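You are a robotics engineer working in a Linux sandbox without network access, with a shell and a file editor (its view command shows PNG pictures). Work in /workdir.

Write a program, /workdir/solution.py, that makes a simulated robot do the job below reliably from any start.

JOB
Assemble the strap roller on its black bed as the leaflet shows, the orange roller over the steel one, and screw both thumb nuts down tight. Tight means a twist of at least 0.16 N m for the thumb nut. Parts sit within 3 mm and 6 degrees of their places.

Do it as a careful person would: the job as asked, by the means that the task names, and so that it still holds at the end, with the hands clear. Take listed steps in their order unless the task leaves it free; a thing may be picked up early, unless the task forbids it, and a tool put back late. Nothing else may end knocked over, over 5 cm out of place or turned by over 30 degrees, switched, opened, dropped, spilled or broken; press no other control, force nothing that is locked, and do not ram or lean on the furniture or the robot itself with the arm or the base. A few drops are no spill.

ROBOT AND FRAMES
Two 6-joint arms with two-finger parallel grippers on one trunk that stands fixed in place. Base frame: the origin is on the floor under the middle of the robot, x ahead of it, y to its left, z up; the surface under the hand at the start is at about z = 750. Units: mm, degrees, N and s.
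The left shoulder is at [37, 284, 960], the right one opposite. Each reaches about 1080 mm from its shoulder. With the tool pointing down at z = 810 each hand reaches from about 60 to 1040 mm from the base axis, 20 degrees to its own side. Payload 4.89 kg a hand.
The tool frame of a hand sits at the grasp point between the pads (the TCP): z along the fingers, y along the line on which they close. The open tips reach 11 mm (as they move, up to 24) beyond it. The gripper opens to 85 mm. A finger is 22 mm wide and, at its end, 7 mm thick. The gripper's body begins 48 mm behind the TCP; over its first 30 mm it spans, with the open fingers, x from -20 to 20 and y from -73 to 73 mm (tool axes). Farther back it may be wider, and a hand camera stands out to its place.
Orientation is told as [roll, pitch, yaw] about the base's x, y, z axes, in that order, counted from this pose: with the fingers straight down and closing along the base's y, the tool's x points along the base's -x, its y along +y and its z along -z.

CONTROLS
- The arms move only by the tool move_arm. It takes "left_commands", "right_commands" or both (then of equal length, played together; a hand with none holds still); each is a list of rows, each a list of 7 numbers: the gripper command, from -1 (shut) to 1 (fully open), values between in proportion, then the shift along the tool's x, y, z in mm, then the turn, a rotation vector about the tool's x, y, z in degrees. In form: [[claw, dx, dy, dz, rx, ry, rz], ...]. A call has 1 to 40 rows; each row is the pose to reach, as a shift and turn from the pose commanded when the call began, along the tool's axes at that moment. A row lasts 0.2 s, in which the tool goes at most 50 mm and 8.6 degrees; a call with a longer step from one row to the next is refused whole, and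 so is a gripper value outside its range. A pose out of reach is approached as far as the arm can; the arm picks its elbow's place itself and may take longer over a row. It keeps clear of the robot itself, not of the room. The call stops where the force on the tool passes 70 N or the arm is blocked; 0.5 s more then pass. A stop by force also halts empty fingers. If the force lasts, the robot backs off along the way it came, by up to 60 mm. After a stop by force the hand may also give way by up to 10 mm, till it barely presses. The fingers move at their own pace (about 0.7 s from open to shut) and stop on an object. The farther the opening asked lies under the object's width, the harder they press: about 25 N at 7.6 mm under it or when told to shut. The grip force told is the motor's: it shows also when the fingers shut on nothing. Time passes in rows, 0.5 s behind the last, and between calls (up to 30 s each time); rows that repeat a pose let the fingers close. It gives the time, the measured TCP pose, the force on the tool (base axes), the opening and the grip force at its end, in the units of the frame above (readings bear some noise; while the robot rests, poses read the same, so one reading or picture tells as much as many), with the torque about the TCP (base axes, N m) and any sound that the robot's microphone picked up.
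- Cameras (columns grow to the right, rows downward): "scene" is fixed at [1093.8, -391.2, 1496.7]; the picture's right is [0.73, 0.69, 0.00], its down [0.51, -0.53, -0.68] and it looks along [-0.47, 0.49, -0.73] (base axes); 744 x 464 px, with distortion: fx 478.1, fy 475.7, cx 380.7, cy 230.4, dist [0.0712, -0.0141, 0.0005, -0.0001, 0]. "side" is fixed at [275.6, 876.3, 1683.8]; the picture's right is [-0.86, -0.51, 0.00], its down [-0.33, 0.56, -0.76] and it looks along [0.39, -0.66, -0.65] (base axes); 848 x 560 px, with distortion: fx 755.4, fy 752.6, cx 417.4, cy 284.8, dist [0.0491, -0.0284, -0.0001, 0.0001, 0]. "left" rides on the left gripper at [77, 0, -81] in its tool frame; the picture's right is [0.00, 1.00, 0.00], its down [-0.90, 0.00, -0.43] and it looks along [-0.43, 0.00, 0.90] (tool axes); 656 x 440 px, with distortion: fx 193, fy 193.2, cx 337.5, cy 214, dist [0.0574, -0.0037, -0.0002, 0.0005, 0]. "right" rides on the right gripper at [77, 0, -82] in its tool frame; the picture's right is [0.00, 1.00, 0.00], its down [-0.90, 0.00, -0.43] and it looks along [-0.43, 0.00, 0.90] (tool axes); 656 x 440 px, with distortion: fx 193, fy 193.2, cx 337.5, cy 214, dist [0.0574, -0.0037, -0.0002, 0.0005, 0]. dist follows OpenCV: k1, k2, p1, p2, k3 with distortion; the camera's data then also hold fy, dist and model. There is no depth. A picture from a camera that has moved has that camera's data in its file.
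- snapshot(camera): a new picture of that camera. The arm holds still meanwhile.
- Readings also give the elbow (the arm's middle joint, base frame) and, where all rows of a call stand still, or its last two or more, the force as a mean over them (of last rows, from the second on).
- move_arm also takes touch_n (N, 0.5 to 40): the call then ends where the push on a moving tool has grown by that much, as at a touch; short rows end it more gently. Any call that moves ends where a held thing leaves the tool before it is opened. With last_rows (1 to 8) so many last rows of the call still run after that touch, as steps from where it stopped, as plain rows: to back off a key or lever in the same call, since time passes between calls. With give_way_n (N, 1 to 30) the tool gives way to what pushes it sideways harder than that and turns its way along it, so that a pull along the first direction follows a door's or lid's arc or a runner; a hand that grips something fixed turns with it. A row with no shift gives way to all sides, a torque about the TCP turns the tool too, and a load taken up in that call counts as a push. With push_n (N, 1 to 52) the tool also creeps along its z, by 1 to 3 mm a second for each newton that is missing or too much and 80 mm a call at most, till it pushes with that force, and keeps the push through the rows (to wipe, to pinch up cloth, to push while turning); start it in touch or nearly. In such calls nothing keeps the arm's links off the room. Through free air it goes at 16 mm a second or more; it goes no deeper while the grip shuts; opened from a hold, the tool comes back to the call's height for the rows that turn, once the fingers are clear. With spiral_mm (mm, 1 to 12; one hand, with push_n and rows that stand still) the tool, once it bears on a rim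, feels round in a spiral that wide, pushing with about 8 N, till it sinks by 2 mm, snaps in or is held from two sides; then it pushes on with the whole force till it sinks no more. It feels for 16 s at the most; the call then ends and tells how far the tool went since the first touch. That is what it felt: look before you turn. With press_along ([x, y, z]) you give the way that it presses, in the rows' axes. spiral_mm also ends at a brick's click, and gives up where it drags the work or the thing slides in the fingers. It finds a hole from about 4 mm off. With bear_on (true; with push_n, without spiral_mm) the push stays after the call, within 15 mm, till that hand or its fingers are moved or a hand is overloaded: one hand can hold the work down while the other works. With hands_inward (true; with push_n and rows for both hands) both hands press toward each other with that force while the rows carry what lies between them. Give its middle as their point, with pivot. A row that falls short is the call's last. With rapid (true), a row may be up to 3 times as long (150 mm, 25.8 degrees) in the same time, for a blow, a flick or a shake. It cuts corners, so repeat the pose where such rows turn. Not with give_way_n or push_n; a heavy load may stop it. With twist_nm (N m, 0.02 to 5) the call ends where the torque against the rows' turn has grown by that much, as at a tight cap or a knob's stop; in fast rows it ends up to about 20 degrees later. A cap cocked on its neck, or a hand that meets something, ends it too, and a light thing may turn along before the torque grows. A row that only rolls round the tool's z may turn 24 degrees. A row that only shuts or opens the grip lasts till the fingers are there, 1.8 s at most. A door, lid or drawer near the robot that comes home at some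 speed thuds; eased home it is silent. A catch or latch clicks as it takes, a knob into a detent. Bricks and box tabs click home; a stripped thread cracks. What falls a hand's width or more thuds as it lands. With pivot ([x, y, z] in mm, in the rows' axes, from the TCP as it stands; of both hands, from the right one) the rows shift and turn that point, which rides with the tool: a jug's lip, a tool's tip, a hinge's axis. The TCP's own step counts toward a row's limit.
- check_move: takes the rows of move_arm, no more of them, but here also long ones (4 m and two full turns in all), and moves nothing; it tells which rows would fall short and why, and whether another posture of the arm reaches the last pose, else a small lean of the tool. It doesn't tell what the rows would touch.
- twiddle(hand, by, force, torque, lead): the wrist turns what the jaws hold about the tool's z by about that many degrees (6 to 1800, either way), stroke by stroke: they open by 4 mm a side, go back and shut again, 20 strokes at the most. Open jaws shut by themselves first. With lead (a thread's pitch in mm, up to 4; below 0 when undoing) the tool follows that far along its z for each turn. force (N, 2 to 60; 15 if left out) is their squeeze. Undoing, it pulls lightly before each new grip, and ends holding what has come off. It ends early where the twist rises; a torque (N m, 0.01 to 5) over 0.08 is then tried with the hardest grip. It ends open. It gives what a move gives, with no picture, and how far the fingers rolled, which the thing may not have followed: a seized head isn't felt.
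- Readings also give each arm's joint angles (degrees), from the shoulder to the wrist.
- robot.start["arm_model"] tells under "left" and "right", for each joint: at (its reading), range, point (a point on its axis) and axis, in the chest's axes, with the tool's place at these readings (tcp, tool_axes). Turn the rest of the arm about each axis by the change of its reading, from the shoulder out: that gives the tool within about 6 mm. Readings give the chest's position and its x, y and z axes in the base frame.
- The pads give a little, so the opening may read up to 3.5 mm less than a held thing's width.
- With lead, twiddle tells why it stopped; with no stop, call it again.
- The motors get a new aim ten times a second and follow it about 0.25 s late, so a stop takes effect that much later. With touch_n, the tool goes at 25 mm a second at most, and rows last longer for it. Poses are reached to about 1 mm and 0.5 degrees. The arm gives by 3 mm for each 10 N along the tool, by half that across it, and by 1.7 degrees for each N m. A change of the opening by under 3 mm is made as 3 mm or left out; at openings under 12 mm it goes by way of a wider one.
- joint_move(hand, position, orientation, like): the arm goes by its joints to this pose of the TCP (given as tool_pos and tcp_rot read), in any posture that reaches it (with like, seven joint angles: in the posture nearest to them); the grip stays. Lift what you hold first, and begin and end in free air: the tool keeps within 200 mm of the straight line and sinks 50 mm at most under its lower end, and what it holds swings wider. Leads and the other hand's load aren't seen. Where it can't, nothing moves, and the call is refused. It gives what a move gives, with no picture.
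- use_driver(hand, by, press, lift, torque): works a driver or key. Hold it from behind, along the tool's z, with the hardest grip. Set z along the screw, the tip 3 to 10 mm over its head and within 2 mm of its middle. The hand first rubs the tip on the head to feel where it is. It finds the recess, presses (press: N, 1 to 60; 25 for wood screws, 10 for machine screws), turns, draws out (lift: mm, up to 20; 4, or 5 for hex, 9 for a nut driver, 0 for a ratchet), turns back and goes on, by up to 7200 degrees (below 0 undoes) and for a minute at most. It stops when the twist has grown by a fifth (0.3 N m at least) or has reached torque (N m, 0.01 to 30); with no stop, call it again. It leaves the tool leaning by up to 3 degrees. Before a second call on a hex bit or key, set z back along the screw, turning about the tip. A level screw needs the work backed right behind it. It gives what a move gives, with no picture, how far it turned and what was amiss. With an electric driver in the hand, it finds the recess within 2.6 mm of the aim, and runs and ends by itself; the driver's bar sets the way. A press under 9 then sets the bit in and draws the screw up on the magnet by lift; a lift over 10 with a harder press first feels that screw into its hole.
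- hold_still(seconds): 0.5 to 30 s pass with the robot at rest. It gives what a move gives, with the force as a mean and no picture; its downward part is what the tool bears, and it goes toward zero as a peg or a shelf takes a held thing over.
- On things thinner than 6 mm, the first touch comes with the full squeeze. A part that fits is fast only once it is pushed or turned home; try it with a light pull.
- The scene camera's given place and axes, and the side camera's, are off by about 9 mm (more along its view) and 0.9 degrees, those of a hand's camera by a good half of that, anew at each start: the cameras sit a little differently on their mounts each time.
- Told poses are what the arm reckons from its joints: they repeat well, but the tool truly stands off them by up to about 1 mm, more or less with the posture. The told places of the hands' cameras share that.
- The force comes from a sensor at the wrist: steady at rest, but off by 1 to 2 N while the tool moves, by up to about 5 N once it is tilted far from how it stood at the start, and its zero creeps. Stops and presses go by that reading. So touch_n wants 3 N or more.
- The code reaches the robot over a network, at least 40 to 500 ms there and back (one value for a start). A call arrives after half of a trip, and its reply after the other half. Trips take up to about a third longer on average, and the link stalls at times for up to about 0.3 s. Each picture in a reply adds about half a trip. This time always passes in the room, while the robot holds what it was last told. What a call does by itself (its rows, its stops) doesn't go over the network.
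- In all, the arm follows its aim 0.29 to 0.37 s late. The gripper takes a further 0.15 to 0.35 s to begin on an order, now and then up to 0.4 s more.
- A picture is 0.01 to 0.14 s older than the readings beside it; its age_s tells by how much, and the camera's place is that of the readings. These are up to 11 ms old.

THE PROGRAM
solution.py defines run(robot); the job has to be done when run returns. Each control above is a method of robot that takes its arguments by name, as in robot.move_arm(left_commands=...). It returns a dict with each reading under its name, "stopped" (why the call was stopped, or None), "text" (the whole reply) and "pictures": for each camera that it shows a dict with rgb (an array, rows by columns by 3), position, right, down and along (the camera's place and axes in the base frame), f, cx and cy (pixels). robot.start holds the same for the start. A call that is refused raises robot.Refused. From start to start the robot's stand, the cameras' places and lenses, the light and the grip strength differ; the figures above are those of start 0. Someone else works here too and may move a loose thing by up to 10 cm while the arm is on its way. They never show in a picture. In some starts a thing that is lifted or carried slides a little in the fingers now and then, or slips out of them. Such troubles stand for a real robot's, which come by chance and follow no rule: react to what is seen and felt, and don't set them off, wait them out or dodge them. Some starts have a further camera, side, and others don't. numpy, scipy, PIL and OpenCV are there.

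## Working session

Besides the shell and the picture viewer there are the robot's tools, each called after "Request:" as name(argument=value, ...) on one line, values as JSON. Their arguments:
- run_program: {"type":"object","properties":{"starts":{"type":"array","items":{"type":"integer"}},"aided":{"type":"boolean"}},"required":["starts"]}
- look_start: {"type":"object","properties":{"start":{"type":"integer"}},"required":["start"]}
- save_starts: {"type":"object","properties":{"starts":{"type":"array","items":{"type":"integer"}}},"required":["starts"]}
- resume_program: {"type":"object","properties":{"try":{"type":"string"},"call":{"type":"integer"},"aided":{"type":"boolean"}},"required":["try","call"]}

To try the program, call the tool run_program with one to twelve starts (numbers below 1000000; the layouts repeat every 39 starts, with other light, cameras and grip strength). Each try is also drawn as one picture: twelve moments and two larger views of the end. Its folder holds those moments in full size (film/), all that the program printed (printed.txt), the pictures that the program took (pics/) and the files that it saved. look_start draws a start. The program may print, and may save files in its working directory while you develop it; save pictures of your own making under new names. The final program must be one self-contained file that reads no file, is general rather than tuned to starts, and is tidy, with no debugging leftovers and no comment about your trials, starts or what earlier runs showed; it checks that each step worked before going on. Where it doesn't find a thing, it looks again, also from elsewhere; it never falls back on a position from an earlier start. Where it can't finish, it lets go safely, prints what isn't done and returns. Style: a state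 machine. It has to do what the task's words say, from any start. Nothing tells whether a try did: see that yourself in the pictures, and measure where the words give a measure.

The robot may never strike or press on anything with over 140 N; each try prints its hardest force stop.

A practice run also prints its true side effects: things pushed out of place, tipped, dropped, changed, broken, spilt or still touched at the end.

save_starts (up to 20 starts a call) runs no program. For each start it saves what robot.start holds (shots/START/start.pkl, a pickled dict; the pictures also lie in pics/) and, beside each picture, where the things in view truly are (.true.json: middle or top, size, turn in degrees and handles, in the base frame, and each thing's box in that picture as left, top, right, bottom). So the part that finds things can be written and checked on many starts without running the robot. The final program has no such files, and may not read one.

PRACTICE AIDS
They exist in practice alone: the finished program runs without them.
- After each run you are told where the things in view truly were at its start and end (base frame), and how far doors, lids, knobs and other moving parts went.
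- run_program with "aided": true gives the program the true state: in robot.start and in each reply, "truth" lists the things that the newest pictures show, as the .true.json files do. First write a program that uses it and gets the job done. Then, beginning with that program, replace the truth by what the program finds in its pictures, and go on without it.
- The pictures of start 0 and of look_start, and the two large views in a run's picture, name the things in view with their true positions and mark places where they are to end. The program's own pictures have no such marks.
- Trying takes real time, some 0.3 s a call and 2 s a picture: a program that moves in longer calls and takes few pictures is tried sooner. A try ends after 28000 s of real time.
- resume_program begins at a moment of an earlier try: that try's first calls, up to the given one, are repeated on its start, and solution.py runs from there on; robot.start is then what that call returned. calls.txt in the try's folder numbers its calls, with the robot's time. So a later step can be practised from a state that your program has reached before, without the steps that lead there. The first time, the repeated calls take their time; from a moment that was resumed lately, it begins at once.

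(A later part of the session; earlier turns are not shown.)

```bash
cd /workdir; cat src/p3*.py src/p4*.py
```

```text
# ---------------------------------------------------------------- seeing

ARM_ERROR = np.array([0.6, 0.6, 0.5, 0.002, 0.002, 0.002])
MOUNT_ERROR = np.array([5, 5, 6, 0.012, 0.012, 0.012])
ON_A_SURFACE = np.array([8, 8, 0.3, 0.002, 0.002, 0.2])
ANY_WAY = np.array([6, 6, 6, 0.15, 0.15, 0.15])
FINE = (1.5, 1.0, 0.8, 0.7, 0.6)
DIRECTIONS = 8
EDGE_TRUST = 60.0    # a thing's edges in one picture weigh at most as much as this many samples
BLOOM = 0.5          # pixels by which a full contrast shifts an edge toward its dark side


def camera_pose(picture):
    u, _, v = np.linalg.svd(np.column_stack([picture["right"], picture["down"], picture["along"]]))
    return pose(picture["position"], u @ v)


def ramp(values, low, high):
    return np.clip((values - low) / (high - low), 0, 1)


def colour_share(rgb, colour):
    """How well pixels fit a part's colour, from 0 to 1, in light from deep shade to glare."""
    r, g, b = np.moveaxis(rgb, -1, 0)
    top = np.maximum(np.maximum(r, g), b) + 10
    if colour == "green":
        return ramp((g - r) / top, 0.0, 0.12) * ramp((g - b) / top, -0.04, 0.02)
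    if colour == "blue":
        return ramp((b - r) / top, 0.1, 0.3) * ramp((b - g) / top, -0.04, 0.03)
    if colour == "orange":
        return ramp((r - b) / top, 0.25, 0.45) * ramp((r - g) / (r - b + 10).clip(1), 0.3, 0.45)
    if colour == "brass":
        return (ramp((r - b) / top, 0.25, 0.5) * ramp((r - g) / (r - b + 10).clip(1), 0.55, 0.42)
                * ramp((r - g) / top, -0.12, -0.03))
    grey = ramp((top - 10 - np.minimum(np.minimum(r, g), b)) / top, 0.6, 0.4)
    return grey * ramp(top, 230, 170) if colour == "black" else grey


class View:
    """A picture of a hand's camera. Its fix is the twist from the told pose of the tool to the true one."""

    def __init__(self, hand, picture):
        self.hand, self.opening = hand, round(hand.opening)
        self.image = cv2.GaussianBlur(picture["rgb"].astype(np.float32), (0, 0), 0.7)
        self.focal = np.array([picture["f"], picture.get("fy", picture["f"])])
        self.centre = np.array([picture["cx"], picture["cy"]])
        self.distortion = np.array(picture.get("dist", np.zeros(5)), float)
        self.told, self.fix = hand.tool, np.zeros(6)
        self.maps = {}

    @property
    def tool(self):
        return nudged(self.told, self.fix)

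    @property
    def camera(self):
        return self.tool @ self.hand.mount

    def project(self, points):
        """Pixels of points, their derivatives by the points, and which of them lie well inside the picture."""
        camera = self.camera
        local = (points - camera[:3, 3]) @ camera[:3, :3]
        depth = np.maximum(local[:, 2:], 1.0)
        flat = local[:, :2] / depth
        x, y = flat.T
        k1, k2, p1, p2, k3 = self.distortion
        r = np.minimum(x * x + y * y, 4.0)
        swell = 1 + r * (k1 + r * (k2 + r * k3))
        skew = np.c_[2 * p1 * x * y + p2 * (r + 2 * x * x), p1 * (r + 2 * y * y) + 2 * p2 * x * y]
        pixels = (flat * swell[:, None] + skew) * self.focal + self.centre
        slope = (camera[:3, :2].T - flat[:, :, None] * camera[:3, 2]) * (self.focal * swell[:, None] / depth)[:, :, None]
        inside = (depth[:, 0] > 20) & (r < 2.5) & ((pixels > 8) & (pixels < np.array(self.image.shape[1::-1]) - 8)).all(1)
        return pixels, slope, inside

    def sample(self, pixels):
        pixels = pixels.astype(np.float32)
        return cv2.remap(self.image, pixels[..., 0], pixels[..., 1], cv2.INTER_CUBIC, borderMode=cv2.BORDER_REPLICATE)

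    def showing(self, thing, scene):
        """The thing's edge samples that this picture shows, and their share of those that face the camera."""
        place, eye, shape = thing.place(self.tool), self.camera[:3, 3], thing.kind.shape
        facing = shape.seen_from(apply(inverse(place), eye))
        points = apply(place, shape.points[facing])
        inside = self.project(points)[2] & (np.linalg.norm(points - eye, axis=1) < 650)
        index, points = facing[inside], points[inside]
        screens = [hand_body(self.opening, False).at(self.tool)]
        for other in scene:
            if other is not thing and other.pose is not None and other.holder in (None, self.hand):
                screens.append(other.kind.shape.body.at(other.place(self.tool)))
        index = index[~Boxes.join(screens).hides(eye, points, 0.8)]
        return index, len(index) / max(len(facing), 1)

    def match(self, thing, index, width):
        """Looks for edges across the thing's samples: their points, pixel gradients, offsets, support and lengths."""
        place, shape = thing.place(self.tool), thing.kind.shape
        points = apply(place, shape.points[index])
        pixels, slope, _ = self.project(points)
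        along = (slope @ (shape.along[index] @ place[:3, :3].T)[:, :, None])[:, :, 0]
        length = np.minimum(np.linalg.norm(along, axis=1) * shape.length[index], 4.0)
        along = unit(along)
        across = along[:, ::-1] * [1, -1]
        steps = np.arange(-int(5 * width) - 4, int(5 * width) + 5) / 2
        line = pixels[:, None] + across[:, None] * steps[:, None]
        before, middle, after = (self.sample(line + shift * along[:, None]) for shift in (-1, 0, 1))
        profile = (before + middle + after) / 3
        rise = np.linalg.norm(profile[:, 2:] - profile[:, :-2], axis=2)
        sideways = np.linalg.norm(after - before, axis=2)[:, 2:-2] / 2
        left, peak, right = rise[:, :-2], rise[:, 1:-1], rise[:, 2:]
        found = (peak > left) & (peak >= right)
        offsets = steps[2:-2] + found * 0.25 * (left - right) / np.minimum(left - 2 * peak + right, -1e-6)
        bright = profile.mean(2) + 10
        offsets = offsets + BLOOM * (bright[:, 4:] - bright[:, :-4]) / (bright[:, 4:] + bright[:, :-4])
        strength = np.maximum(peak - 1.5 * sideways, 0) * 160 / (profile[:, 2:-2].max(2) + 60)
        weights = found * strength / (strength + 10) * np.exp(-offsets ** 2 / (2 * width ** 2))
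        support = weights.sum(1)
        offset = (weights * offsets).sum(1) / (support + 1e-9)
        return points, (across[:, None] @ slope)[:, 0], offset, support, length

    def colour_fit(self, thing, index):
        """How well the faces next to the thing's samples have its colour."""
        place, shape = thing.place(self.tool), thing.kind.shape
        rays = unit(apply(inverse(place), self.camera[:3, 3]) - shape.points[index])
        faces = np.where(((rays * shape.face[index]).sum(1) < (rays * shape.other_face[index]).sum(1))[:, None],
                         shape.face[index], shape.other_face[index])
        pixels = self.project(apply(place, shape.points[index] - 2.5 * faces))[0]
        return colour_share(self.sample(pixels[None])[0], thing.kind.colour).mean()


def fit(views, scene, free, widths=FINE, calibrate=False):
    """Moves the free things, each within its spread, until the models' edges lie on those of the pictures.

    To calibrate, it also moves the cameras on their mounts and the tool in each view.
    """
    used = [t for t in scene if t.pose is not None and (t in free or t.base in free)]
    hands = list({id(v.hand): v.hand for v in views}.values()) if calibrate else []
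    moving = views if calibrate else []
    column = {id(item): 6 * k for k, item in enumerate([*hands, *moving, *free])}
    starts = {thing: thing.pose for thing in free}
    spread = np.concatenate([MOUNT_ERROR] * len(hands) + [ARM_ERROR] * len(moving) + list(free.values()))
    for turn, width in enumerate(widths):
        if turn % 3 == 0:
            shown = [(v, t, v.showing(t, scene)[0]) for v in views for t in used if t.holder in (None, v.hand)]
        errors = [h.mount_error for h in hands] + [v.fix for v in moving] + [difference(t.pose, starts[t]) for t in free]
        normal, pull = np.diag(spread ** -2.0), -np.concatenate(errors) / spread ** 2
        for view, thing, index in shown:
            if len(index) < 4:
                continue
            points, gradient, offset, support, length = view.match(thing, index, width)
            weight = support / (support + 0.15) * length / 3
            weight /= (1 + weight.sum() / EDGE_TRUST) * max(width, 0.7) ** 2

            def lever(frame, axes=LEVEL):
                return np.c_[gradient @ axes, np.cross(points - frame[:3, 3], gradient) @ axes]

            terms = {id(t): lever(t.place(view.tool), t.frame(view.tool)[:3, :3]) for t in (thing, thing.base) if t in free}
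            if calibrate:
                terms.update({id(view): -lever(view.tool), id(view.hand): -lever(view.camera, view.camera[:3, :3])})
            rows = np.hstack(list(terms.values()))
            at = np.concatenate([column[key] + np.arange(6) for key in terms])
            normal[np.ix_(at, at)] += rows.T @ (rows * weight[:, None])
            pull[at] += rows.T @ (weight * offset)
        change = iter(np.linalg.solve(normal, pull).reshape(-1, 6))
        for hand in hands:
            hand.mount_error = hand.mount_error + next(change)
        for view in moving:
            view.fix = view.fix + next(change)
        for thing in free:
            thing.pose = nudged(thing.pose, next(change))


def evidence(thing, views, scene, least_share=0.2):
    """How well the pictures bear out the pose of a thing and all it carries, from 0 to 1; None if they hide it."""
    scores, weights = [], []
    for view, piece in product(views, [thing] + [t for t in scene if t.base is thing]):
        index, share = view.showing(piece, scene)
        if share > least_share and len(index) >= 12:
            *_, support, length = view.match(piece, index, 0.8)
            edges = np.average(support / (support + 0.15), weights=length)
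            scores.append(edges * (0.4 + 0.6 * min(1.0, view.colour_fit(piece, index) / 0.6)))
            weights.append(length.sum() * share)
    return np.average(scores, weights=weights) if scores else None


def search_maps(view):
    """The picture without distortion, and per direction how near each pixel is to an edge that runs that way."""
    if not view.maps:
        lens = np.array([[view.focal[0], 0, view.centre[0]], [0, view.focal[1], view.centre[1]], [0, 0, 1]])
        image = cv2.undistort(view.image, lens, view.distortion)
        dx, dy = (cv2.Sobel(image, cv2.CV_32F, *order) / 8 for order in ((1, 0), (0, 1)))
        cos, sin = (dx * dx - dy * dy).sum(2), (2 * dx * dy).sum(2)
        energy = np.hypot(cos, sin) + 1e-6
        strength = np.sqrt(energy) * 160 / (image.max(2) + 60)
        strength = strength ** 2 / (strength ** 2 + 8 ** 2)
        layers = []
        for angle in np.arange(DIRECTIONS) * 2 * np.pi / DIRECTIONS:
            layer = strength * ramp((cos * np.cos(angle) + sin * np.sin(angle)) / energy, 0.45, 0.9)
            layers.append(cv2.GaussianBlur(cv2.dilate(layer.astype(np.float32), np.ones((2, 2))), (0, 0), 0.7))
        view.maps = {"image": image, "edges": np.array(layers)}
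    return view.maps


def pinhole_cells(view, points, shifts):
    """Flat pixel numbers in the search maps for all points under all shifts; 0 where they leave the picture."""
    camera = view.camera
    lens = np.array([[view.focal[0], 0, view.centre[0] + 0.5], [0, view.focal[1], view.centre[1] + 0.5], [0, 0, 1]])
    to_pixels = camera[:3, :3] @ lens.T
    base, moved = ((points - camera[:3, 3]) @ to_pixels).astype(np.float32), (shifts @ to_pixels).astype(np.float32)
    scale = 1 / np.maximum(moved[:, None, 2] + base[:, 2], 10)
    u, v = (((moved[:, None, k] + base[:, k]) * scale).astype(np.int32) for k in (0, 1))
    rows, columns = view.image.shape[:2]
    return np.where((u > 0) & (u < columns) & (v > 0) & (v < rows), v * columns + u, 0)


def covered(view, things):
    """The pixels of the search maps that the hand and the given things take up."""
    mask = np.zeros(view.image.shape[:2], np.uint8)
    boxes = Boxes.join([hand_body(view.opening, False).at(view.tool), bodies(things)])
    for middle, axes, half in zip(boxes.middle, boxes.axes, boxes.half):
        local = apply(inverse(view.camera), middle + (SIGNS * (half + 0.5)) @ axes.T)
        if local[:, 2].min() > 5:
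            corners = local[:, :2] / local[:, 2:] * view.focal + view.centre
            cv2.fillConvexPoly(mask, cv2.convexHull(np.round(corners).astype(np.int32)), 1)
    mask[0, 0] = 1
    return mask.astype(bool)


def candidates(kind, views, known, spots, turns, count):
    """The poses that match the pictures best, coarsely, among all the given spots and (turn, height) pairs."""
    shape, layers = kind.shape, []
    middle = shape.points.mean(0)
    likely, seen = np.zeros(len(spots)), np.zeros(len(spots))
    for view in views:
        maps, hidden = search_maps(view), covered(view, known)
        colour = colour_share(maps["image"], kind.colour).astype(np.float32)
        layers.append((view, np.where(hidden, 0.3, maps["edges"]).astype(np.float32).ravel(),
                       np.where(hidden, 0.4, colour).ravel()))
        cells = pinhole_cells(view, np.outer([h for _, h in (turns[0], turns[-1])], Z) + middle[2] * Z, spots)
        near = cv2.dilate(cv2.blur(colour * ~hidden, (3, 3)), np.ones((5, 5))).ravel()
        likely += near[cells].max(1)
        seen += ~hidden.ravel()[cells].all(1)
    spots = spots[(seen > 0) & (likely > 0.3 * seen)]
    tiles = np.unique(np.floor(spots / 70), axis=0, return_inverse=True)[1].ravel()
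    results = []
    for tile in np.unique(tiles):
        group = spots[tiles == tile]
        centre = group.mean(0)
        nearest = sorted((layer for layer in layers if layer[0].project(centre[None])[2][0]),
                         key=lambda layer: np.linalg.norm(layer[0].camera[:3, 3] - centre))[:3]
        for turn, height in turns if nearest else []:
            place, total, weight = pose(centre + height * Z, turn), 0.0, 0.0
            for view, edges, colour in nearest:
                eye = view.camera[:3, 3]
                index = shape.outline_from(tuple(np.round(unit(apply(inverse(place), eye)) * 8)))
                points = apply(place, shape.points[index])
                along = (view.project(points)[1] @ (shape.along[index] @ turn.T)[:, :, None])[:, :, 0]
                layer = np.round(np.arctan2(-along[:, 0], along[:, 1]) * DIRECTIONS / np.pi).astype(int) % DIRECTIONS
                inner = apply(place, (shape.points[index[::3]] + middle) / 2)
                cells = pinhole_cells(view, np.vstack([points, inner]), group - centre)
                score = edges[cells[:, :len(index)] + layer * colour.size].mean(1)
                closeness = np.linalg.norm(eye - centre) ** -2
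                total = total + closeness * score * (0.4 + 0.6 * colour[cells[:, len(index):]].mean(1))
                weight += closeness
            best = np.argmax(total)
            results.append((total[best] / weight, pose(group[best] + height * Z, turn)))
    chosen = []
    for _, place in sorted(results, key=lambda result: -result[0]):
        if all(mismatch(kind, place, other) > 6 for other in chosen):
            chosen.append(place)
            if len(chosen) == count:
                break
    return chosen


def nearest_alike(kind, place, turn):
    """The same pose of a symmetric part, told with the axes that are nearest to the given ones."""
    options = place[:3, :3] @ np.array(kind.alike or [LEVEL])
    return pose(place[:3, 3], options[np.argmax((options * turn).sum((1, 2)))])


def mismatch(kind, place, other):
    """The largest distance between matching points of a part in two poses."""
    points = kind.shape.points[::15]
    place = nearest_alike(kind, place, other[:3, :3])
    return np.linalg.norm(apply(place, points) - apply(other, points), axis=1).max()


def resting_turns(kind, rests, frame):
    """(turn, height) pairs for all headings of the given ways to rest."""
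    step = np.degrees(3.5 / np.linalg.norm(kind.shape.points[:, :2], axis=1).max())
    return [(about(Z, heading) @ frame[:3, :3] @ turn, height) for turn, height, period in rests
            for heading in np.linspace(0, period, int(np.ceil(period / min(step, 15))), endpoint=False)]


def grid(xs, ys, step):
    return np.array([(x, y, 0.0) for x in np.arange(xs[0], xs[1] + 0.1, step) for y in np.arange(ys[0], ys[1] + 0.1, step)])


def best_pose(thing, places, views, scene, spread):
    """Refines each pose against the pictures, and returns the best with its evidence. The thing keeps its own pose."""
    kept, best = thing.pose, (0.0, None)
    for place in places:
        thing.pose = place
        fit(views, scene, {thing: spread}, (2.5, 1.8, 1.3, 1.0, 0.8, 0.7))
        best = max(best, (evidence(thing, views, scene) or 0.0, thing.pose), key=lambda result: result[0])
    thing.pose = kept
    return best


# ---------------------------------------------------------------- moving

REACH_MARGIN = 4.0
WRIST_LIMIT = 166.0
LEAN_LIMIT = 65.0


class Trouble(Exception):
    """A step did not go as planned."""


def shifted(place, shift):
    place = place.copy()
    place[..., :3, 3] += shift
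    return place


def raised(place, height):
    return shifted(place, np.multiply.outer(height, Z))


def backed(tool, distance):
    return tool @ pose(-distance * Z)


def lean_of(place, up=1):
    """The angle between a pose's z and the vertical."""
    return np.degrees(np.arccos(np.clip(up * place[..., 2, 2], -1, 1)))


class Hand:
    """One arm: its geometry, its camera's mount and its commands."""

    def __init__(self, robot, name):
        self.robot, self.name = robot, name
        self.side = 1 if name == "left" else -1
        model, chest = robot.start["arm_model"][name], np.array(robot.start["chest position"])
        self.shoulder = chest + model["point"][0]
        self.read(robot.start)
        self.aim, self.asked = self.tool, FULL_OPENING
        self.told_mount = inverse(self.tool) @ camera_pose(robot.start["pictures"][name])
        self.mount_error = np.zeros(6)
        self.held = None

    @property
    def mount(self):
        return self.told_mount @ nudged(np.eye(4), self.mount_error)

    def read(self, reply):
        turn = Rotation.from_euler("xyz", reply[self.name + "_tcp_rot"], degrees=True).as_matrix()
        self.tool = pose(reply[self.name + "_tool_pos"], turn @ DOWN)
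        self.opening = reply[self.name + "_opening"]
        self.force = np.array(reply[self.name + "_wrist_force"])
        self.torque = np.array(reply[self.name + "_ft_torque"])
        self.reply = reply

    def wrist(self, tool):
        """Where the hand's and the forearm's ends of the wrist are, and the arm's sideways axis."""
        near = tool[..., :3, 3] - HAND_LENGTH * tool[..., :3, 2]
        x, y, _ = np.moveaxis(near - self.shoulder, -1, 0)
        heading = np.arctan2(y, x) + self.side * np.arcsin(np.minimum(1.0, SIDE_OFFSET / np.hypot(x, y)))
        sideways = np.stack([-np.sin(heading), np.cos(heading), 0 * heading], -1)
        return near, near - WRIST_OFFSET * unit(np.cross(tool[..., :3, 2], sideways)), sideways

    def reach(self, tool):
        """How much farther the arm could stretch at this pose, and how far its last joint is turned."""
        near, far, sideways = self.wrist(tool)
        span = far - self.shoulder
        stretch = np.sqrt((span ** 2).sum(-1) - (span * sideways).sum(-1) ** 2)
        x, y = (((far - near) * tool[..., :3, k]).sum(-1) for k in (0, 1))
        return UPPER_ARM + FOREARM - stretch, np.degrees(np.arctan2(y, x))

    def reaches(self, tool, margin=REACH_MARGIN):
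        spare, roll = self.reach(tool)
        return (spare >= margin) & (np.abs(roll) <= WRIST_LIMIT) & (lean_of(tool, -1) < LEAN_LIMIT)

    def inward(self, tool):
        return unit((self.shoulder - self.wrist(tool)[1]) * [1, 1, 0])

    def within_reach(self, tool):
        """The pose, drawn toward the shoulder as far as the arm's length demands."""
        for _ in range(3):
            tool = shifted(tool, self.inward(tool) * max(0.0, REACH_MARGIN - self.reach(tool)[0]))
        return tool

    def body(self, tool, opening):
        """The gripper, and where it leans far also the wrist."""
        gripper = hand_body(round(opening)).at(tool)
        if lean_of(tool, -1) < 20:
            return gripper
        near, far, sideways = self.wrist(tool)
        ahead = unit(near - far)
        return Boxes.join([gripper, Boxes([beam(near, far, sideways, 45, 45), beam(
            far - 55 * self.side * sideways, far + 180 * self.side * sideways, ahead, 50, 50)])])

    def between(self, start, goal):
        """A function that gives the poses along a straight move; the wrist turns the way that its limits allow."""
        swings, spins = [], []
        for tool in (start, goal):
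            axis = np.cross(-Z, tool[:3, 2])
            swings.append(unit(axis) * lean_of(tool, -1))
            upright = about(swings[-1], -1) @ tool[:3, :3] @ DOWN
            spins.append(np.degrees(np.arctan2(upright[1, 0], upright[0, 0])))
        rolled = self.reach(goal)[1] - self.reach(start)[1]
        spins[1] += 360 * np.round((rolled - spins[1] + spins[0]) / 360)

        def at(share):
            swing, spin, place = ((1 - share) * a + share * b for a, b in (swings, spins, (start[:3, 3], goal[:3, 3])))
            return pose(place, about(swing, 1) @ about(Z, spin) @ DOWN)

        return at, np.linalg.norm(goal[:3, 3] - start[:3, 3]), np.hypot(np.linalg.norm(swings[1] - swings[0]), spins[1] - spins[0])

    def play(self, tools, opening=None, **options):
        """Runs the poses as rows, and returns why the move was stopped, if it was."""
        self.asked = self.asked if opening is None else min(max(opening, 0.0), FULL_OPENING)
        for first in range(0, len(tools), 40):
            chunk = tools[first:first + 40]
            steps = [inverse(self.aim) @ tool for tool in chunk]
            rows = [np.r_[2 * self.asked / FULL_OPENING - 1, s[:3, 3], np.degrees(rotvec(s[:3, :3]))].tolist() for s in steps]
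            self.read(self.robot.move_arm(**{self.name + "_commands": rows}, **options))
            stopped = self.reply["stopped"]
            self.aim = self.tool if "push_n" in options else self.aim_after([self.aim, *chunk], stopped)
            self.check_grip()
            if stopped:
                return stopped
        return None

    def aim_after(self, way, stopped):
        """The pose that stands commanded after a move along the way."""
        if stopped and "on the row's line" in stopped:
            line = [nudged(a, share * difference(b, a)) for a, b in zip(way, way[1:]) for share in np.linspace(0, 1, 20)]
            return min(line, key=lambda tool: np.linalg.norm(difference(tool, self.tool) * [1, 1, 1, 60, 60, 60]))
        lag = difference(self.tool, way[-1])
        astray = np.linalg.norm(lag[:3]) > 1.2 + 0.35 * np.linalg.norm(self.force) or np.linalg.norm(lag[3:]) > 0.02
        return self.tool if stopped or astray else way[-1]

    def check_grip(self):
        left = "left the tool" in (self.reply["stopped"] or "")
        if self.held and (left or self.opening < min(width for _, width, *_ in self.held.kind.jaws) - 4):
            self.held.go_missing()
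            raise Trouble("the part has left the fingers")

    def follow(self, way, step=None, opening=None, **options):
        """Moves through the poses in straight lines, by a step in each row, and slower at the ends and corners."""
        way, step = [self.aim, *way], step or (22.0 if self.held else 42.0)
        legs = [self.between(start, goal) for start, goal in zip(way, way[1:])]
        marks = np.cumsum([0] + [max(length / step, angle / 6.8, 1e-3) for _, length, angle in legs])
        headings = unit(np.diff([tool[:3, 3] for tool in way], axis=0))
        corners = marks[np.r_[True, (headings[1:] * headings[:-1]).sum(1) < 0.6, True]]
        tools, done = [], 0.0
        while done < marks[-1]:
            done = min(marks[-1], done + min(1.0, max(0.35, 6 / step) + 0.5 * np.abs(corners - done).min()))
            leg = np.searchsorted(marks, done) - 1
            tools.append(legs[leg][0]((done - marks[leg]) / (marks[leg + 1] - marks[leg])))
        return self.play(tools, opening, **options)

    def settle(self, goal):
        """Goes to a pose nearby, and makes up for what a load or friction holds the arm back."""
        self.follow([goal], 8.0)
        error = difference(goal, self.tool)
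        if np.linalg.norm(error[:3]) > 0.7:
            self.play([nudged(self.aim, error)] * 2)

    def set_fingers(self, opening):
        self.play([self.aim] * 2, opening)

    def rest(self):
        self.read(self.robot.hold_still(seconds=0.5))
        self.check_grip()

    def look(self):
        self.rest()
        return View(self, self.robot.snapshot(camera=self.name)["pictures"][self.name])
```

```bash
cd /workdir; cat src/p5*.py src/p6*.py
```

```text
# ---------------------------------------------------------------- planning

APPROACH = 55.0      # the fingers come and go along this much of the tool's axis
LIFT = 25.0          # a part leaves its rest, and comes to it, along this much of the vertical
SLACK = 6.0          # the fingers open at least this much wider than a part
LEAST_GAP = 1.2
RELAY_COST = 6.0


@dataclass(eq=False)
class Transfer:
    """One pick and place. The grip is the tool's pose in the part's frame; the target is its seat or a rest."""
    hand: Hand
    grip: np.ndarray
    width: float
    source: np.ndarray
    target: np.ndarray
    to_seat: bool
    cost: float


def corners_of(body):
    return (body.middle[:, None] + (SIGNS * body.half[:, None]) @ body.axes.transpose(0, 2, 1)).reshape(-1, 3)


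@lru_cache(maxsize=None)
def grips_for(kind):
    """The ways to hold a part: (tool's pose in the part's frame, width, cost)."""
    grips = []
    for rank, (axis, width, points, passes) in enumerate(kind.jaws):
        angles = [angle for angle in (*np.arange(-180, 180, 7.5), -3, 3) if abs(angle) <= kind.swing]
        for (i, point), (j, past), angle, sign in product(enumerate(points), enumerate(passes), angles, (1, -1)):
            z = about(axis, angle) @ (X if axis[2] else -Z)
            tool = pose(point + z * (past - tip_length(width)), np.column_stack([np.cross(sign * axis, z), sign * axis, z]))
            if hand_body(width + 4).at(tool).gap(kind.shape.body, 2.0) > 1:
                grips.append((tool, width, 1.2 * rank + 0.8 * min(i, 1) + 0.8 * j))
    return grips


def way_out(hand, tool):
    return [hand.within_reach(backed(tool, distance)) for distance in (APPROACH / 2, APPROACH)]


def clearance(hand, tool, width, lift, obstacles, slack=SLACK):
    """The least room around the hand as it comes and goes, with and without the part. Room below counts for more."""
    gap = hand.body(raised(tool, 1.5), width + slack).gap(obstacles, 10.0)
    if gap < LEAST_GAP:
        return gap
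    stations = [*((raised(tool, height), width) for height in np.linspace(0, lift, 3)),
                *((place, width + slack) for place in way_out(hand, tool))]
    return min(gap, *(hand.body(raised(place, 1.5), opening).gap(obstacles, 10.0) for place, opening in stations))


def tightness_cost(gap):
    return np.where(gap < LEAST_GAP, np.inf, 3.0 * ramp(gap, 9, LEAST_GAP) ** 2)


def posture_costs(hand, places, lifts, tools):
    """What each grip at each place costs the arm in lean, turn and stretch."""
    costs = np.full((len(places), len(tools)), np.inf)
    rows, columns = np.nonzero(-places[:, 2, :3] @ tools[:, :3, 2].T > np.cos(np.radians(LEAN_LIMIT)))
    poses = places[rows] @ tools[columns]
    spare, roll = hand.reach(poses)
    spare = np.minimum(spare, hand.reach(raised(poses, lifts[rows]))[0])
    cost = (lean_of(poses, -1) / 22) ** 2 + (roll / 120) ** 2 + 1.5 * ramp(spare, 30, 0) ** 2
    costs[rows, columns] = np.where((spare < REACH_MARGIN) | (np.abs(roll) > WRIST_LIMIT - 8), np.inf, cost)
    return costs


def resting_places(kind, board, obstacles, near):
    """Poses on a few free spots of the board, near the given points, where a part can be set down and taken anew."""
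    spots = apply(board, grid(np.add(BOARD_X, (25, -25)), np.add(BOARD_Y, (25, -25)), 12))
    above = Boxes.of(*(values[corners_of(obstacles)[:, 2].reshape(-1, 8).max(1) > board[2, 3] + 2]
                       for values in (obstacles.middle, obstacles.axes, obstacles.half)))
    room = np.array([Boxes([(spot + 30 * Z, LEVEL, (0, 0, 30))]).gap(above, 50.0) for spot in spots])
    merit = room - 0.06 * sum(np.linalg.norm(spots - point, axis=1) for point in near) - 0.1 * spots[:, 0]
    places, taken = [], []
    for spot in spots[np.argsort(-merit)]:
        if len(taken) < 6 and all(np.linalg.norm(spot - other) > 40 for other in taken):
            taken.append(spot)
            for (turn, height, _), heading in product(kind.rests, range(0, 360, 30)):
                place = pose(spot + height * Z, about(Z, heading) @ board[:3, :3] @ turn)
                body = kind.shape.body.at(place)
                x, y, z = apply(inverse(board), corners_of(body)).T
                inside = BOARD_X[0] < x.min() and x.max() < BOARD_X[1] and BOARD_Y[0] < y.min() and y.max() < BOARD_Y[1]
                if inside and z.min() < 1 and body.gap(above, 10.0) > 8:
                    places.append(place)
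    return places


def cheapest_chain(costs, first, sources, rests, seats):
    """The cheapest (place, grip) pairs that lead from a source over up to two rests to a seat, and their cost."""
    reached = first if first is not None else costs[sources].min(0)
    history, best = [], (np.inf, 0, 0)
    for relays in range(3 if len(rests) else 1):
        total = reached + costs[seats].min(0)
        best = min(best, (total.min(), relays, total.argmin()))
        if relays == 2 or not len(rests) or best[0] < reached.min() + RELAY_COST:
            break
        put = reached + costs[rests]
        taken = put.min(1)[:, None] + costs[rests] + RELAY_COST
        history.append((put.argmin(1), taken.argmin(0)))
        reached = taken.min(0)
    cost, relays, grip = best
    chain = [(seats[costs[seats, grip].argmin()], grip)]
    for put_with, taken_from in reversed(history[:relays]):
        rest = taken_from[grip]
        chain += [(rests[rest], grip), (rests[rest], put_with[rest])]
        grip = put_with[rest]
    if first is None:
        chain.append((sources[costs[sources, grip].argmin()], grip))
    return cost, chain[::-1]


def plan_transfer(part, step, seat, hands, board, obstacles, lift=LIFT):
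    """The first transfer of the best way to get the part to its seat, from where it lies or is held. None if none."""
    kind, place = part.kind, part.place()
    alike = [pose(turn=turn) for turn in kind.alike]
    groups = [[place @ turn for turn in alike], resting_places(kind, board, obstacles, (place[:3, 3], seat[:3, 3])),
              [seat @ turn for turn in alike]]
    places = np.array([p for group in groups for p in group])
    sources, rests, seats = np.split(np.arange(len(places)), np.cumsum([len(group) for group in groups])[:2])
    lifts = np.repeat([lift, LIFT, step.entry + 8], [len(group) for group in groups])
    grips = [(hand, *grip) for hand in hands for grip in grips_for(kind)]
    if part.holder:
        grips.append((part.holder, inverse(part.pose), round(part.holder.opening), 0.0))
    tools = np.array([tool for _, tool, _, _ in grips])
    costs = np.zeros((len(places), len(grips))) + [cost / 2 for *_, cost in grips]
    for hand in hands:
        columns = [k for k, grip in enumerate(grips) if grip[0] is hand]
        costs[:, columns] += posture_costs(hand, places, lifts, tools[columns])
    if kind is NUT:
        leans = lean_of(seat @ tools, -1)
        costs[seats] += np.where(leans < 5, leans, np.inf)
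    outlines = np.array([apply(tool, corners_of(hand_body(width))) for _, tool, width, _ in grips], np.float32)
    guessed = np.zeros_like(costs)
    for row in rests:
        up = places[row, 2, :3]
        guessed[row] = tightness_cost((outlines @ up.astype(np.float32)).min(1) - (kind.shape.points @ up).min() + 1.5)
    first = np.r_[np.full(len(grips) - 1, np.inf), 0.0] if part.holder else None
    total, checked = costs + guessed, set()
    for _ in range(12000):
        cost, chain = cheapest_chain(total, first, sources, rests, seats)
        if cost == np.inf:
            return None
        if checked.issuperset(chain):
            hand, tool, width, _ = grips[chain[0][1]]
            source, target = (place, chain[0][0]) if part.holder else (places[chain[0][0]], chain[1][0])
            return Transfer(hand, tool, width, source, places[target], target in seats, cost)
        for row, column in set(chain) - checked:
            hand, tool, width, _ = grips[column]
            gap = clearance(hand, places[row] @ tool, width, lifts[row], obstacles)
            total[row, column] = costs[row, column] + tightness_cost(gap)
            checked.add((row, column))
    return None


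def hump(values):
    """The least profile above the values that rises once and falls once, a little wider than they are."""
    wide = np.maximum.reduce([values, np.r_[values[1:], values[-1]], np.r_[values[0], values[:-1]]])
    return np.minimum(np.maximum.accumulate(wide), np.maximum.accumulate(wide[::-1])[::-1])


def plan_route(hand, goal, opening, obstacles):
    """Poses that lead to the goal over the obstacles and within reach; a part in the fingers stays low."""
    start, part = hand.aim, hand.held
    at, length, angle = hand.between(start, goal)
    line = np.array([at(share) for share in np.linspace(0, 1, 2 + int(max(length / 15, angle / 8)))])
    inward = hand.inward(line)
    lowest = min(start[2, 3], goal[2, 3])
    heights = np.full(len(line), lowest) if part else line[:, 2, 3].copy()
    draws, room = np.zeros(len(line)), 12.0 if part else 18.0

    @lru_cache(maxsize=None)
    def fault(k, height, draw):
        tool = shifted(line[k], (height - line[k, 2, 3]) * Z + draw * inward[k])
        if hand.reach(tool)[0] < REACH_MARGIN - 0.5:
            return 0.0, 6.0
        body = Boxes.join([hand.body(tool, opening)] + ([part.kind.shape.body.at(part.place(tool))] if part else []))
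        return 8.0 * (body.gap(obstacles, room) < room), 0.0

    for _ in range(80):
        way = list(zip(range(len(line)), hump(heights), hump(draws)))
        faults = np.array([fault(*station) for station in way])
        if not faults.any():
            return [shifted(line[k], (height - line[k, 2, 3]) * Z + draw * inward[k]) for k, height, draw in way] + [goal]
        heights = np.where(faults[:, 0], hump(heights) + faults[:, 0], heights)
        draws = np.where(faults[:, 1], hump(draws) + faults[:, 1], draws)
    raise Trouble("no free way leads there")


def vantage(hand, point, distance, heading, tilt, obstacles):
    """A free pose, as near to the wish as the arm allows, from which the hand's camera sees the point; or None."""
    axis = np.cross(unit((point - hand.shoulder) * [1, 1, 0]), Z)
    for lean, farther in sorted(product(range(0, 50, 4), range(0, 160, 20)), key=lambda wish: wish[0] * 4 + wish[1]):
        turn = about(axis, lean) @ about(Z, heading) @ about(Y, -tilt) @ DOWN
        tool = pose(point - turn @ apply(hand.mount, (distance + farther) * unit([0, -0.12, 1])), turn)
        if hand.reaches(tool, 10.0) and hand.body(tool, FULL_OPENING).gap(obstacles) > 22:
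            return tool
    return None


# ---------------------------------------------------------------- the workplace

SURE = 0.5           # evidence from which a pose is believed
BED_SPREAD = np.array([8, 8, 1.0, 0.001, 0.001, 0.05])
SLIDING = np.array([3, 3, 0.4, 0.0015, 0.0015, 0.03])
IN_ITS_SEAT = np.array([0.4, 0.4, 0.2, 0.004, 0.004, 0.02])
AS_PICKED = np.array([1.5, 0.7, 0.6, 0.008, 0.02, 0.015])
SLIPPED = np.array([3, 0.7, 3, 0.015, 0.08, 0.015])


def within(points, xs, ys):
    return (points[:, 0] > xs[0]) & (points[:, 0] < xs[1]) & (points[:, 1] > ys[0]) & (points[:, 1] < ys[1])


def heading_of(place):
    return np.degrees(np.arctan2(place[1, 0], place[0, 0]))


class Room:
    """What is known of the workplace, and the ways to find out more."""

    def __init__(self, robot):
        self.hands = [Hand(robot, "left"), Hand(robot, "right")]
        self.bed, self.board = Thing(BED), Thing(BOARD)
        self.parts = [Thing(step.kind) for step in STEPS]
        self.things = [self.bed, self.board, *self.parts]
        self.level = TABLE_Z + BOARD_THICK

    def obstacles(self, but=None):
        return bodies(thing for thing in self.things if thing is not but)

    def unexplored(self):
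        """The obstacles, and a layer over the whole workplace in which a missing part may stand."""
        layer = Boxes([block((-400, 400), (-700, 500), (-BOARD_THICK, 75))])
        return Boxes.join([self.obstacles()] + ([] if self.board.pose is None else [layer.at(self.board.pose)]))

    def go(self, hand, goal, opening=None, obstacles=None):
        obstacles = self.obstacles() if obstacles is None else obstacles
        if hand.follow(plan_route(hand, goal, max(hand.opening, opening or 0), obstacles), opening=opening):
            raise Trouble(f"the {hand.name} hand was stopped on its way")

    def park(self, hand):
        place = pose([430, 380 * hand.side, 1100], DOWN)
        if np.linalg.norm(hand.tool[:3, 3] - place[:3, 3]) > 30:
            self.go(hand, place, obstacles=self.unexplored())

    def travel(self, hand, goal, opening=None, obstacles=None):
        self.park(self.hands[hand is self.hands[0]])
        self.go(hand, goal, opening, obstacles)

    def hand_for(self, point):
        return max(self.hands, key=lambda hand: (hand.held is not None, hand.reach(pose(point, DOWN))[0]))

    def view_of(self, hand, point, distance, heading=0.0, tilt=0.0):
        goal = vantage(hand, point, distance, heading, tilt, self.unexplored())
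        if goal is None:
            raise Trouble("there is no place to look from")
        self.travel(hand, goal, None if hand.held else FULL_OPENING, self.unexplored())
        return hand.look()

    def levelled(self, place):
        return pose([*place[:2, 3], self.level], about(Z, heading_of(place)))

    def bed_in(self, view, spots, headings):
        places = candidates(BED, [view], [], spots, [(about(Z, heading), 0.0) for heading in headings], 5)
        return best_pose(self.bed, places, [view], self.things, ON_A_SURFACE * [1, 1, 10, 1, 1, 1])

    def find_bed(self):
        """Looks from above at one stretch of the table after the other, until the bed shows clearly."""
        for (x, y), spread in zip(((600, 80), (600, -120), (620, 260), (520, 0)), (30, 30, 30, 180)):
            hand = self.hand_for([x, y, self.level])
            self.travel(hand, pose([x, y, self.level + 270], about(Y, -15) @ DOWN))
            spots = grid((x + 20, x + 420), (y - 300, y + 300), 4) + self.level * Z
            score, place = self.bed_in(hand.look(), spots, np.arange(-spread, spread, 3))
            if score > SURE:
                self.bed.pose = self.levelled(place)
                return
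        raise Trouble("the bed is not in sight")

    def calibrate(self):
        """Looks at the bed from all sides, and finds its pose and the cameras' mounts that agree with all views."""
        views, self.board.pose = [], self.bed.pose
        for hand in self.hands:
            matched = 0
            for heading, tilt in ((0, 25), (90, 0), (0, -8), (-90, 0), (45, 15), (-45, 15), (110, 10), (-110, 10)):
                view = self.view_of(hand, apply(self.bed.pose, [0, 0, 45]), 240, heading, tilt)
                spots = apply(self.bed.pose, grid((-24, 24), (-24, 24), 2))
                score, place = self.bed_in(view, spots, heading_of(self.bed.pose) + np.arange(-3, 4))
                if score > SURE:
                    view.fix = difference(self.bed.pose @ inverse(place) @ view.tool, view.told)
                    views.append(view)
                    matched += 1
                    fit(views, self.things, {self.bed: BED_SPREAD}, FINE[:3], calibrate=True)
                if matched == 4:
                    break
            else:
                raise Trouble(f"the {hand.name} camera does not show the bed well enough")
        self.board.pose = self.bed.pose
        fit(views, self.things, {self.bed: BED_SPREAD, self.board: BED_SPREAD}, calibrate=True)
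        return views

    def spots(self, xs, ys):
        """Places in a range of the board's frame, each on the surface that lies there: bed, board or table."""
        local = grid(xs, ys, 2.5)
        local[:, 2] = np.where(within(local, BOARD_X, BOARD_Y), 0, -BOARD_THICK)
        spots = apply(self.board.pose, local)
        spots[within(apply(inverse(self.bed.pose), spots), BED_X, BED_Y), 2] += BED_TOP
        return spots

    def locate(self, part, views, spots, rests):
        """Searches the pictures for a part that is missing, and tells whether it is found."""
        known = [t for t in self.things if t.pose is not None and t.holder is None and t is not self.board]
        places = candidates(part.kind, views, known, spots, resting_turns(part.kind, rests, self.board.pose), 6)
        places = [place for place in places if part.kind.shape.body.at(place).gap(bodies(known), 1.0) > -4]
        score, place = best_pose(part, places, views, self.things, ON_A_SURFACE)
        if score > SURE:
            part.pose = place
        return score > SURE

    def find_parts(self, views):
        """Looks along the board, finds the parts on it, and refines the calibration with them."""
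        scans = []
        for y in np.linspace(BOARD_Y[1] - 60, BOARD_Y[0] + 60, 5):
            point = apply(self.board.pose, [0, y, 10])
            scans.append(self.view_of(self.hand_for(point), point, 230))
        spots = self.spots(BOARD_X, BOARD_Y)
        for part in sorted(self.parts, key=lambda part: part.kind.colour == "grey"):
            self.locate(part, scans, spots, part.kind.rests[:1])
        free = {part: ON_A_SURFACE for part in self.parts if part.pose is not None}
        fit(views + scans, self.things, {self.bed: BED_SPREAD / 3, self.board: BED_SPREAD / 3, **free}, calibrate=True)
        self.level = self.board.pose[2, 3]

    def track_bed(self, view):
        """Follows the bed, which is loose, in a new picture, and tells whether it shows there."""
        score, place = best_pose(self.bed, [self.levelled(self.bed.pose)], [view], self.things, SLIDING)
        if score < SURE:
            spots = apply(self.levelled(self.bed.pose), grid((-20, 20), (-20, 20), 2))
            score, place = self.bed_in(view, spots, heading_of(self.bed.pose) + np.arange(-8, 9, 2))
        if score > SURE:
            self.bed.pose = place
        return score > SURE

    def confirm(self, part, view, spread=ON_A_SURFACE):
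        """Refines a part's pose in a new picture; where it is no longer there, it counts as missing."""
        score, place = best_pose(part, [part.pose], [view], self.things, spread)
        if score > SURE:
            part.pose = place
        else:
            part.go_missing()
        return score > SURE

    def search(self, part):
        """Looks for a missing part, first around where it was, then along the board and the table."""
        x, y, _ = np.zeros(3) if part.last_seen is None else apply(inverse(self.board.pose), part.last_seen[:3, 3])
        others = sorted(product((0, -150), range(250, -551, -160)), key=lambda c: np.hypot(c[0] - x, c[1] - y) - c[0])
        for x, y in [(np.clip(x, -200, 40), y), *others]:
            point = apply(self.board.pose, [x, y, 10])
            hand = self.hand_for(point)
            views = [self.view_of(hand, point, 250, heading) for heading in (-35, 35)]
            if self.locate(part, views, self.spots((x - 130, x + 130), (y - 130, y + 130)), part.kind.rests):
                return
        raise Trouble("a part is nowhere to be seen")

    def measure_held(self, view):
        """Finds how the part sits in the fingers, also where it has slid."""
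        part, tool = view.hand.held, view.tool
        expected, slides = part.place(tool), np.arange(-15, 15.1, 1.0)
        spots = expected[:3, 3] + np.array([x * tool[:3, 0] + z * tool[:3, 2] for x in slides for z in slides])
        turns = [(about(tool[:3, 1], angle) @ expected[:3, :3], 0.0) for angle in range(-30, 31, 3)]
        places = [inverse(tool) @ place for place in candidates(part.kind, [view], [], spots, turns, 3)]
        score, place = best_pose(part, [part.pose], [view], self.things, AS_PICKED)
        other_score, other = best_pose(part, [part.pose, *places], [view], self.things, SLIPPED)
        if other_score > score + 0.03:
            score, place = other_score, other
        if score < SURE:
            raise Trouble("the part cannot be made out in the fingers")
        part.pose = place
```

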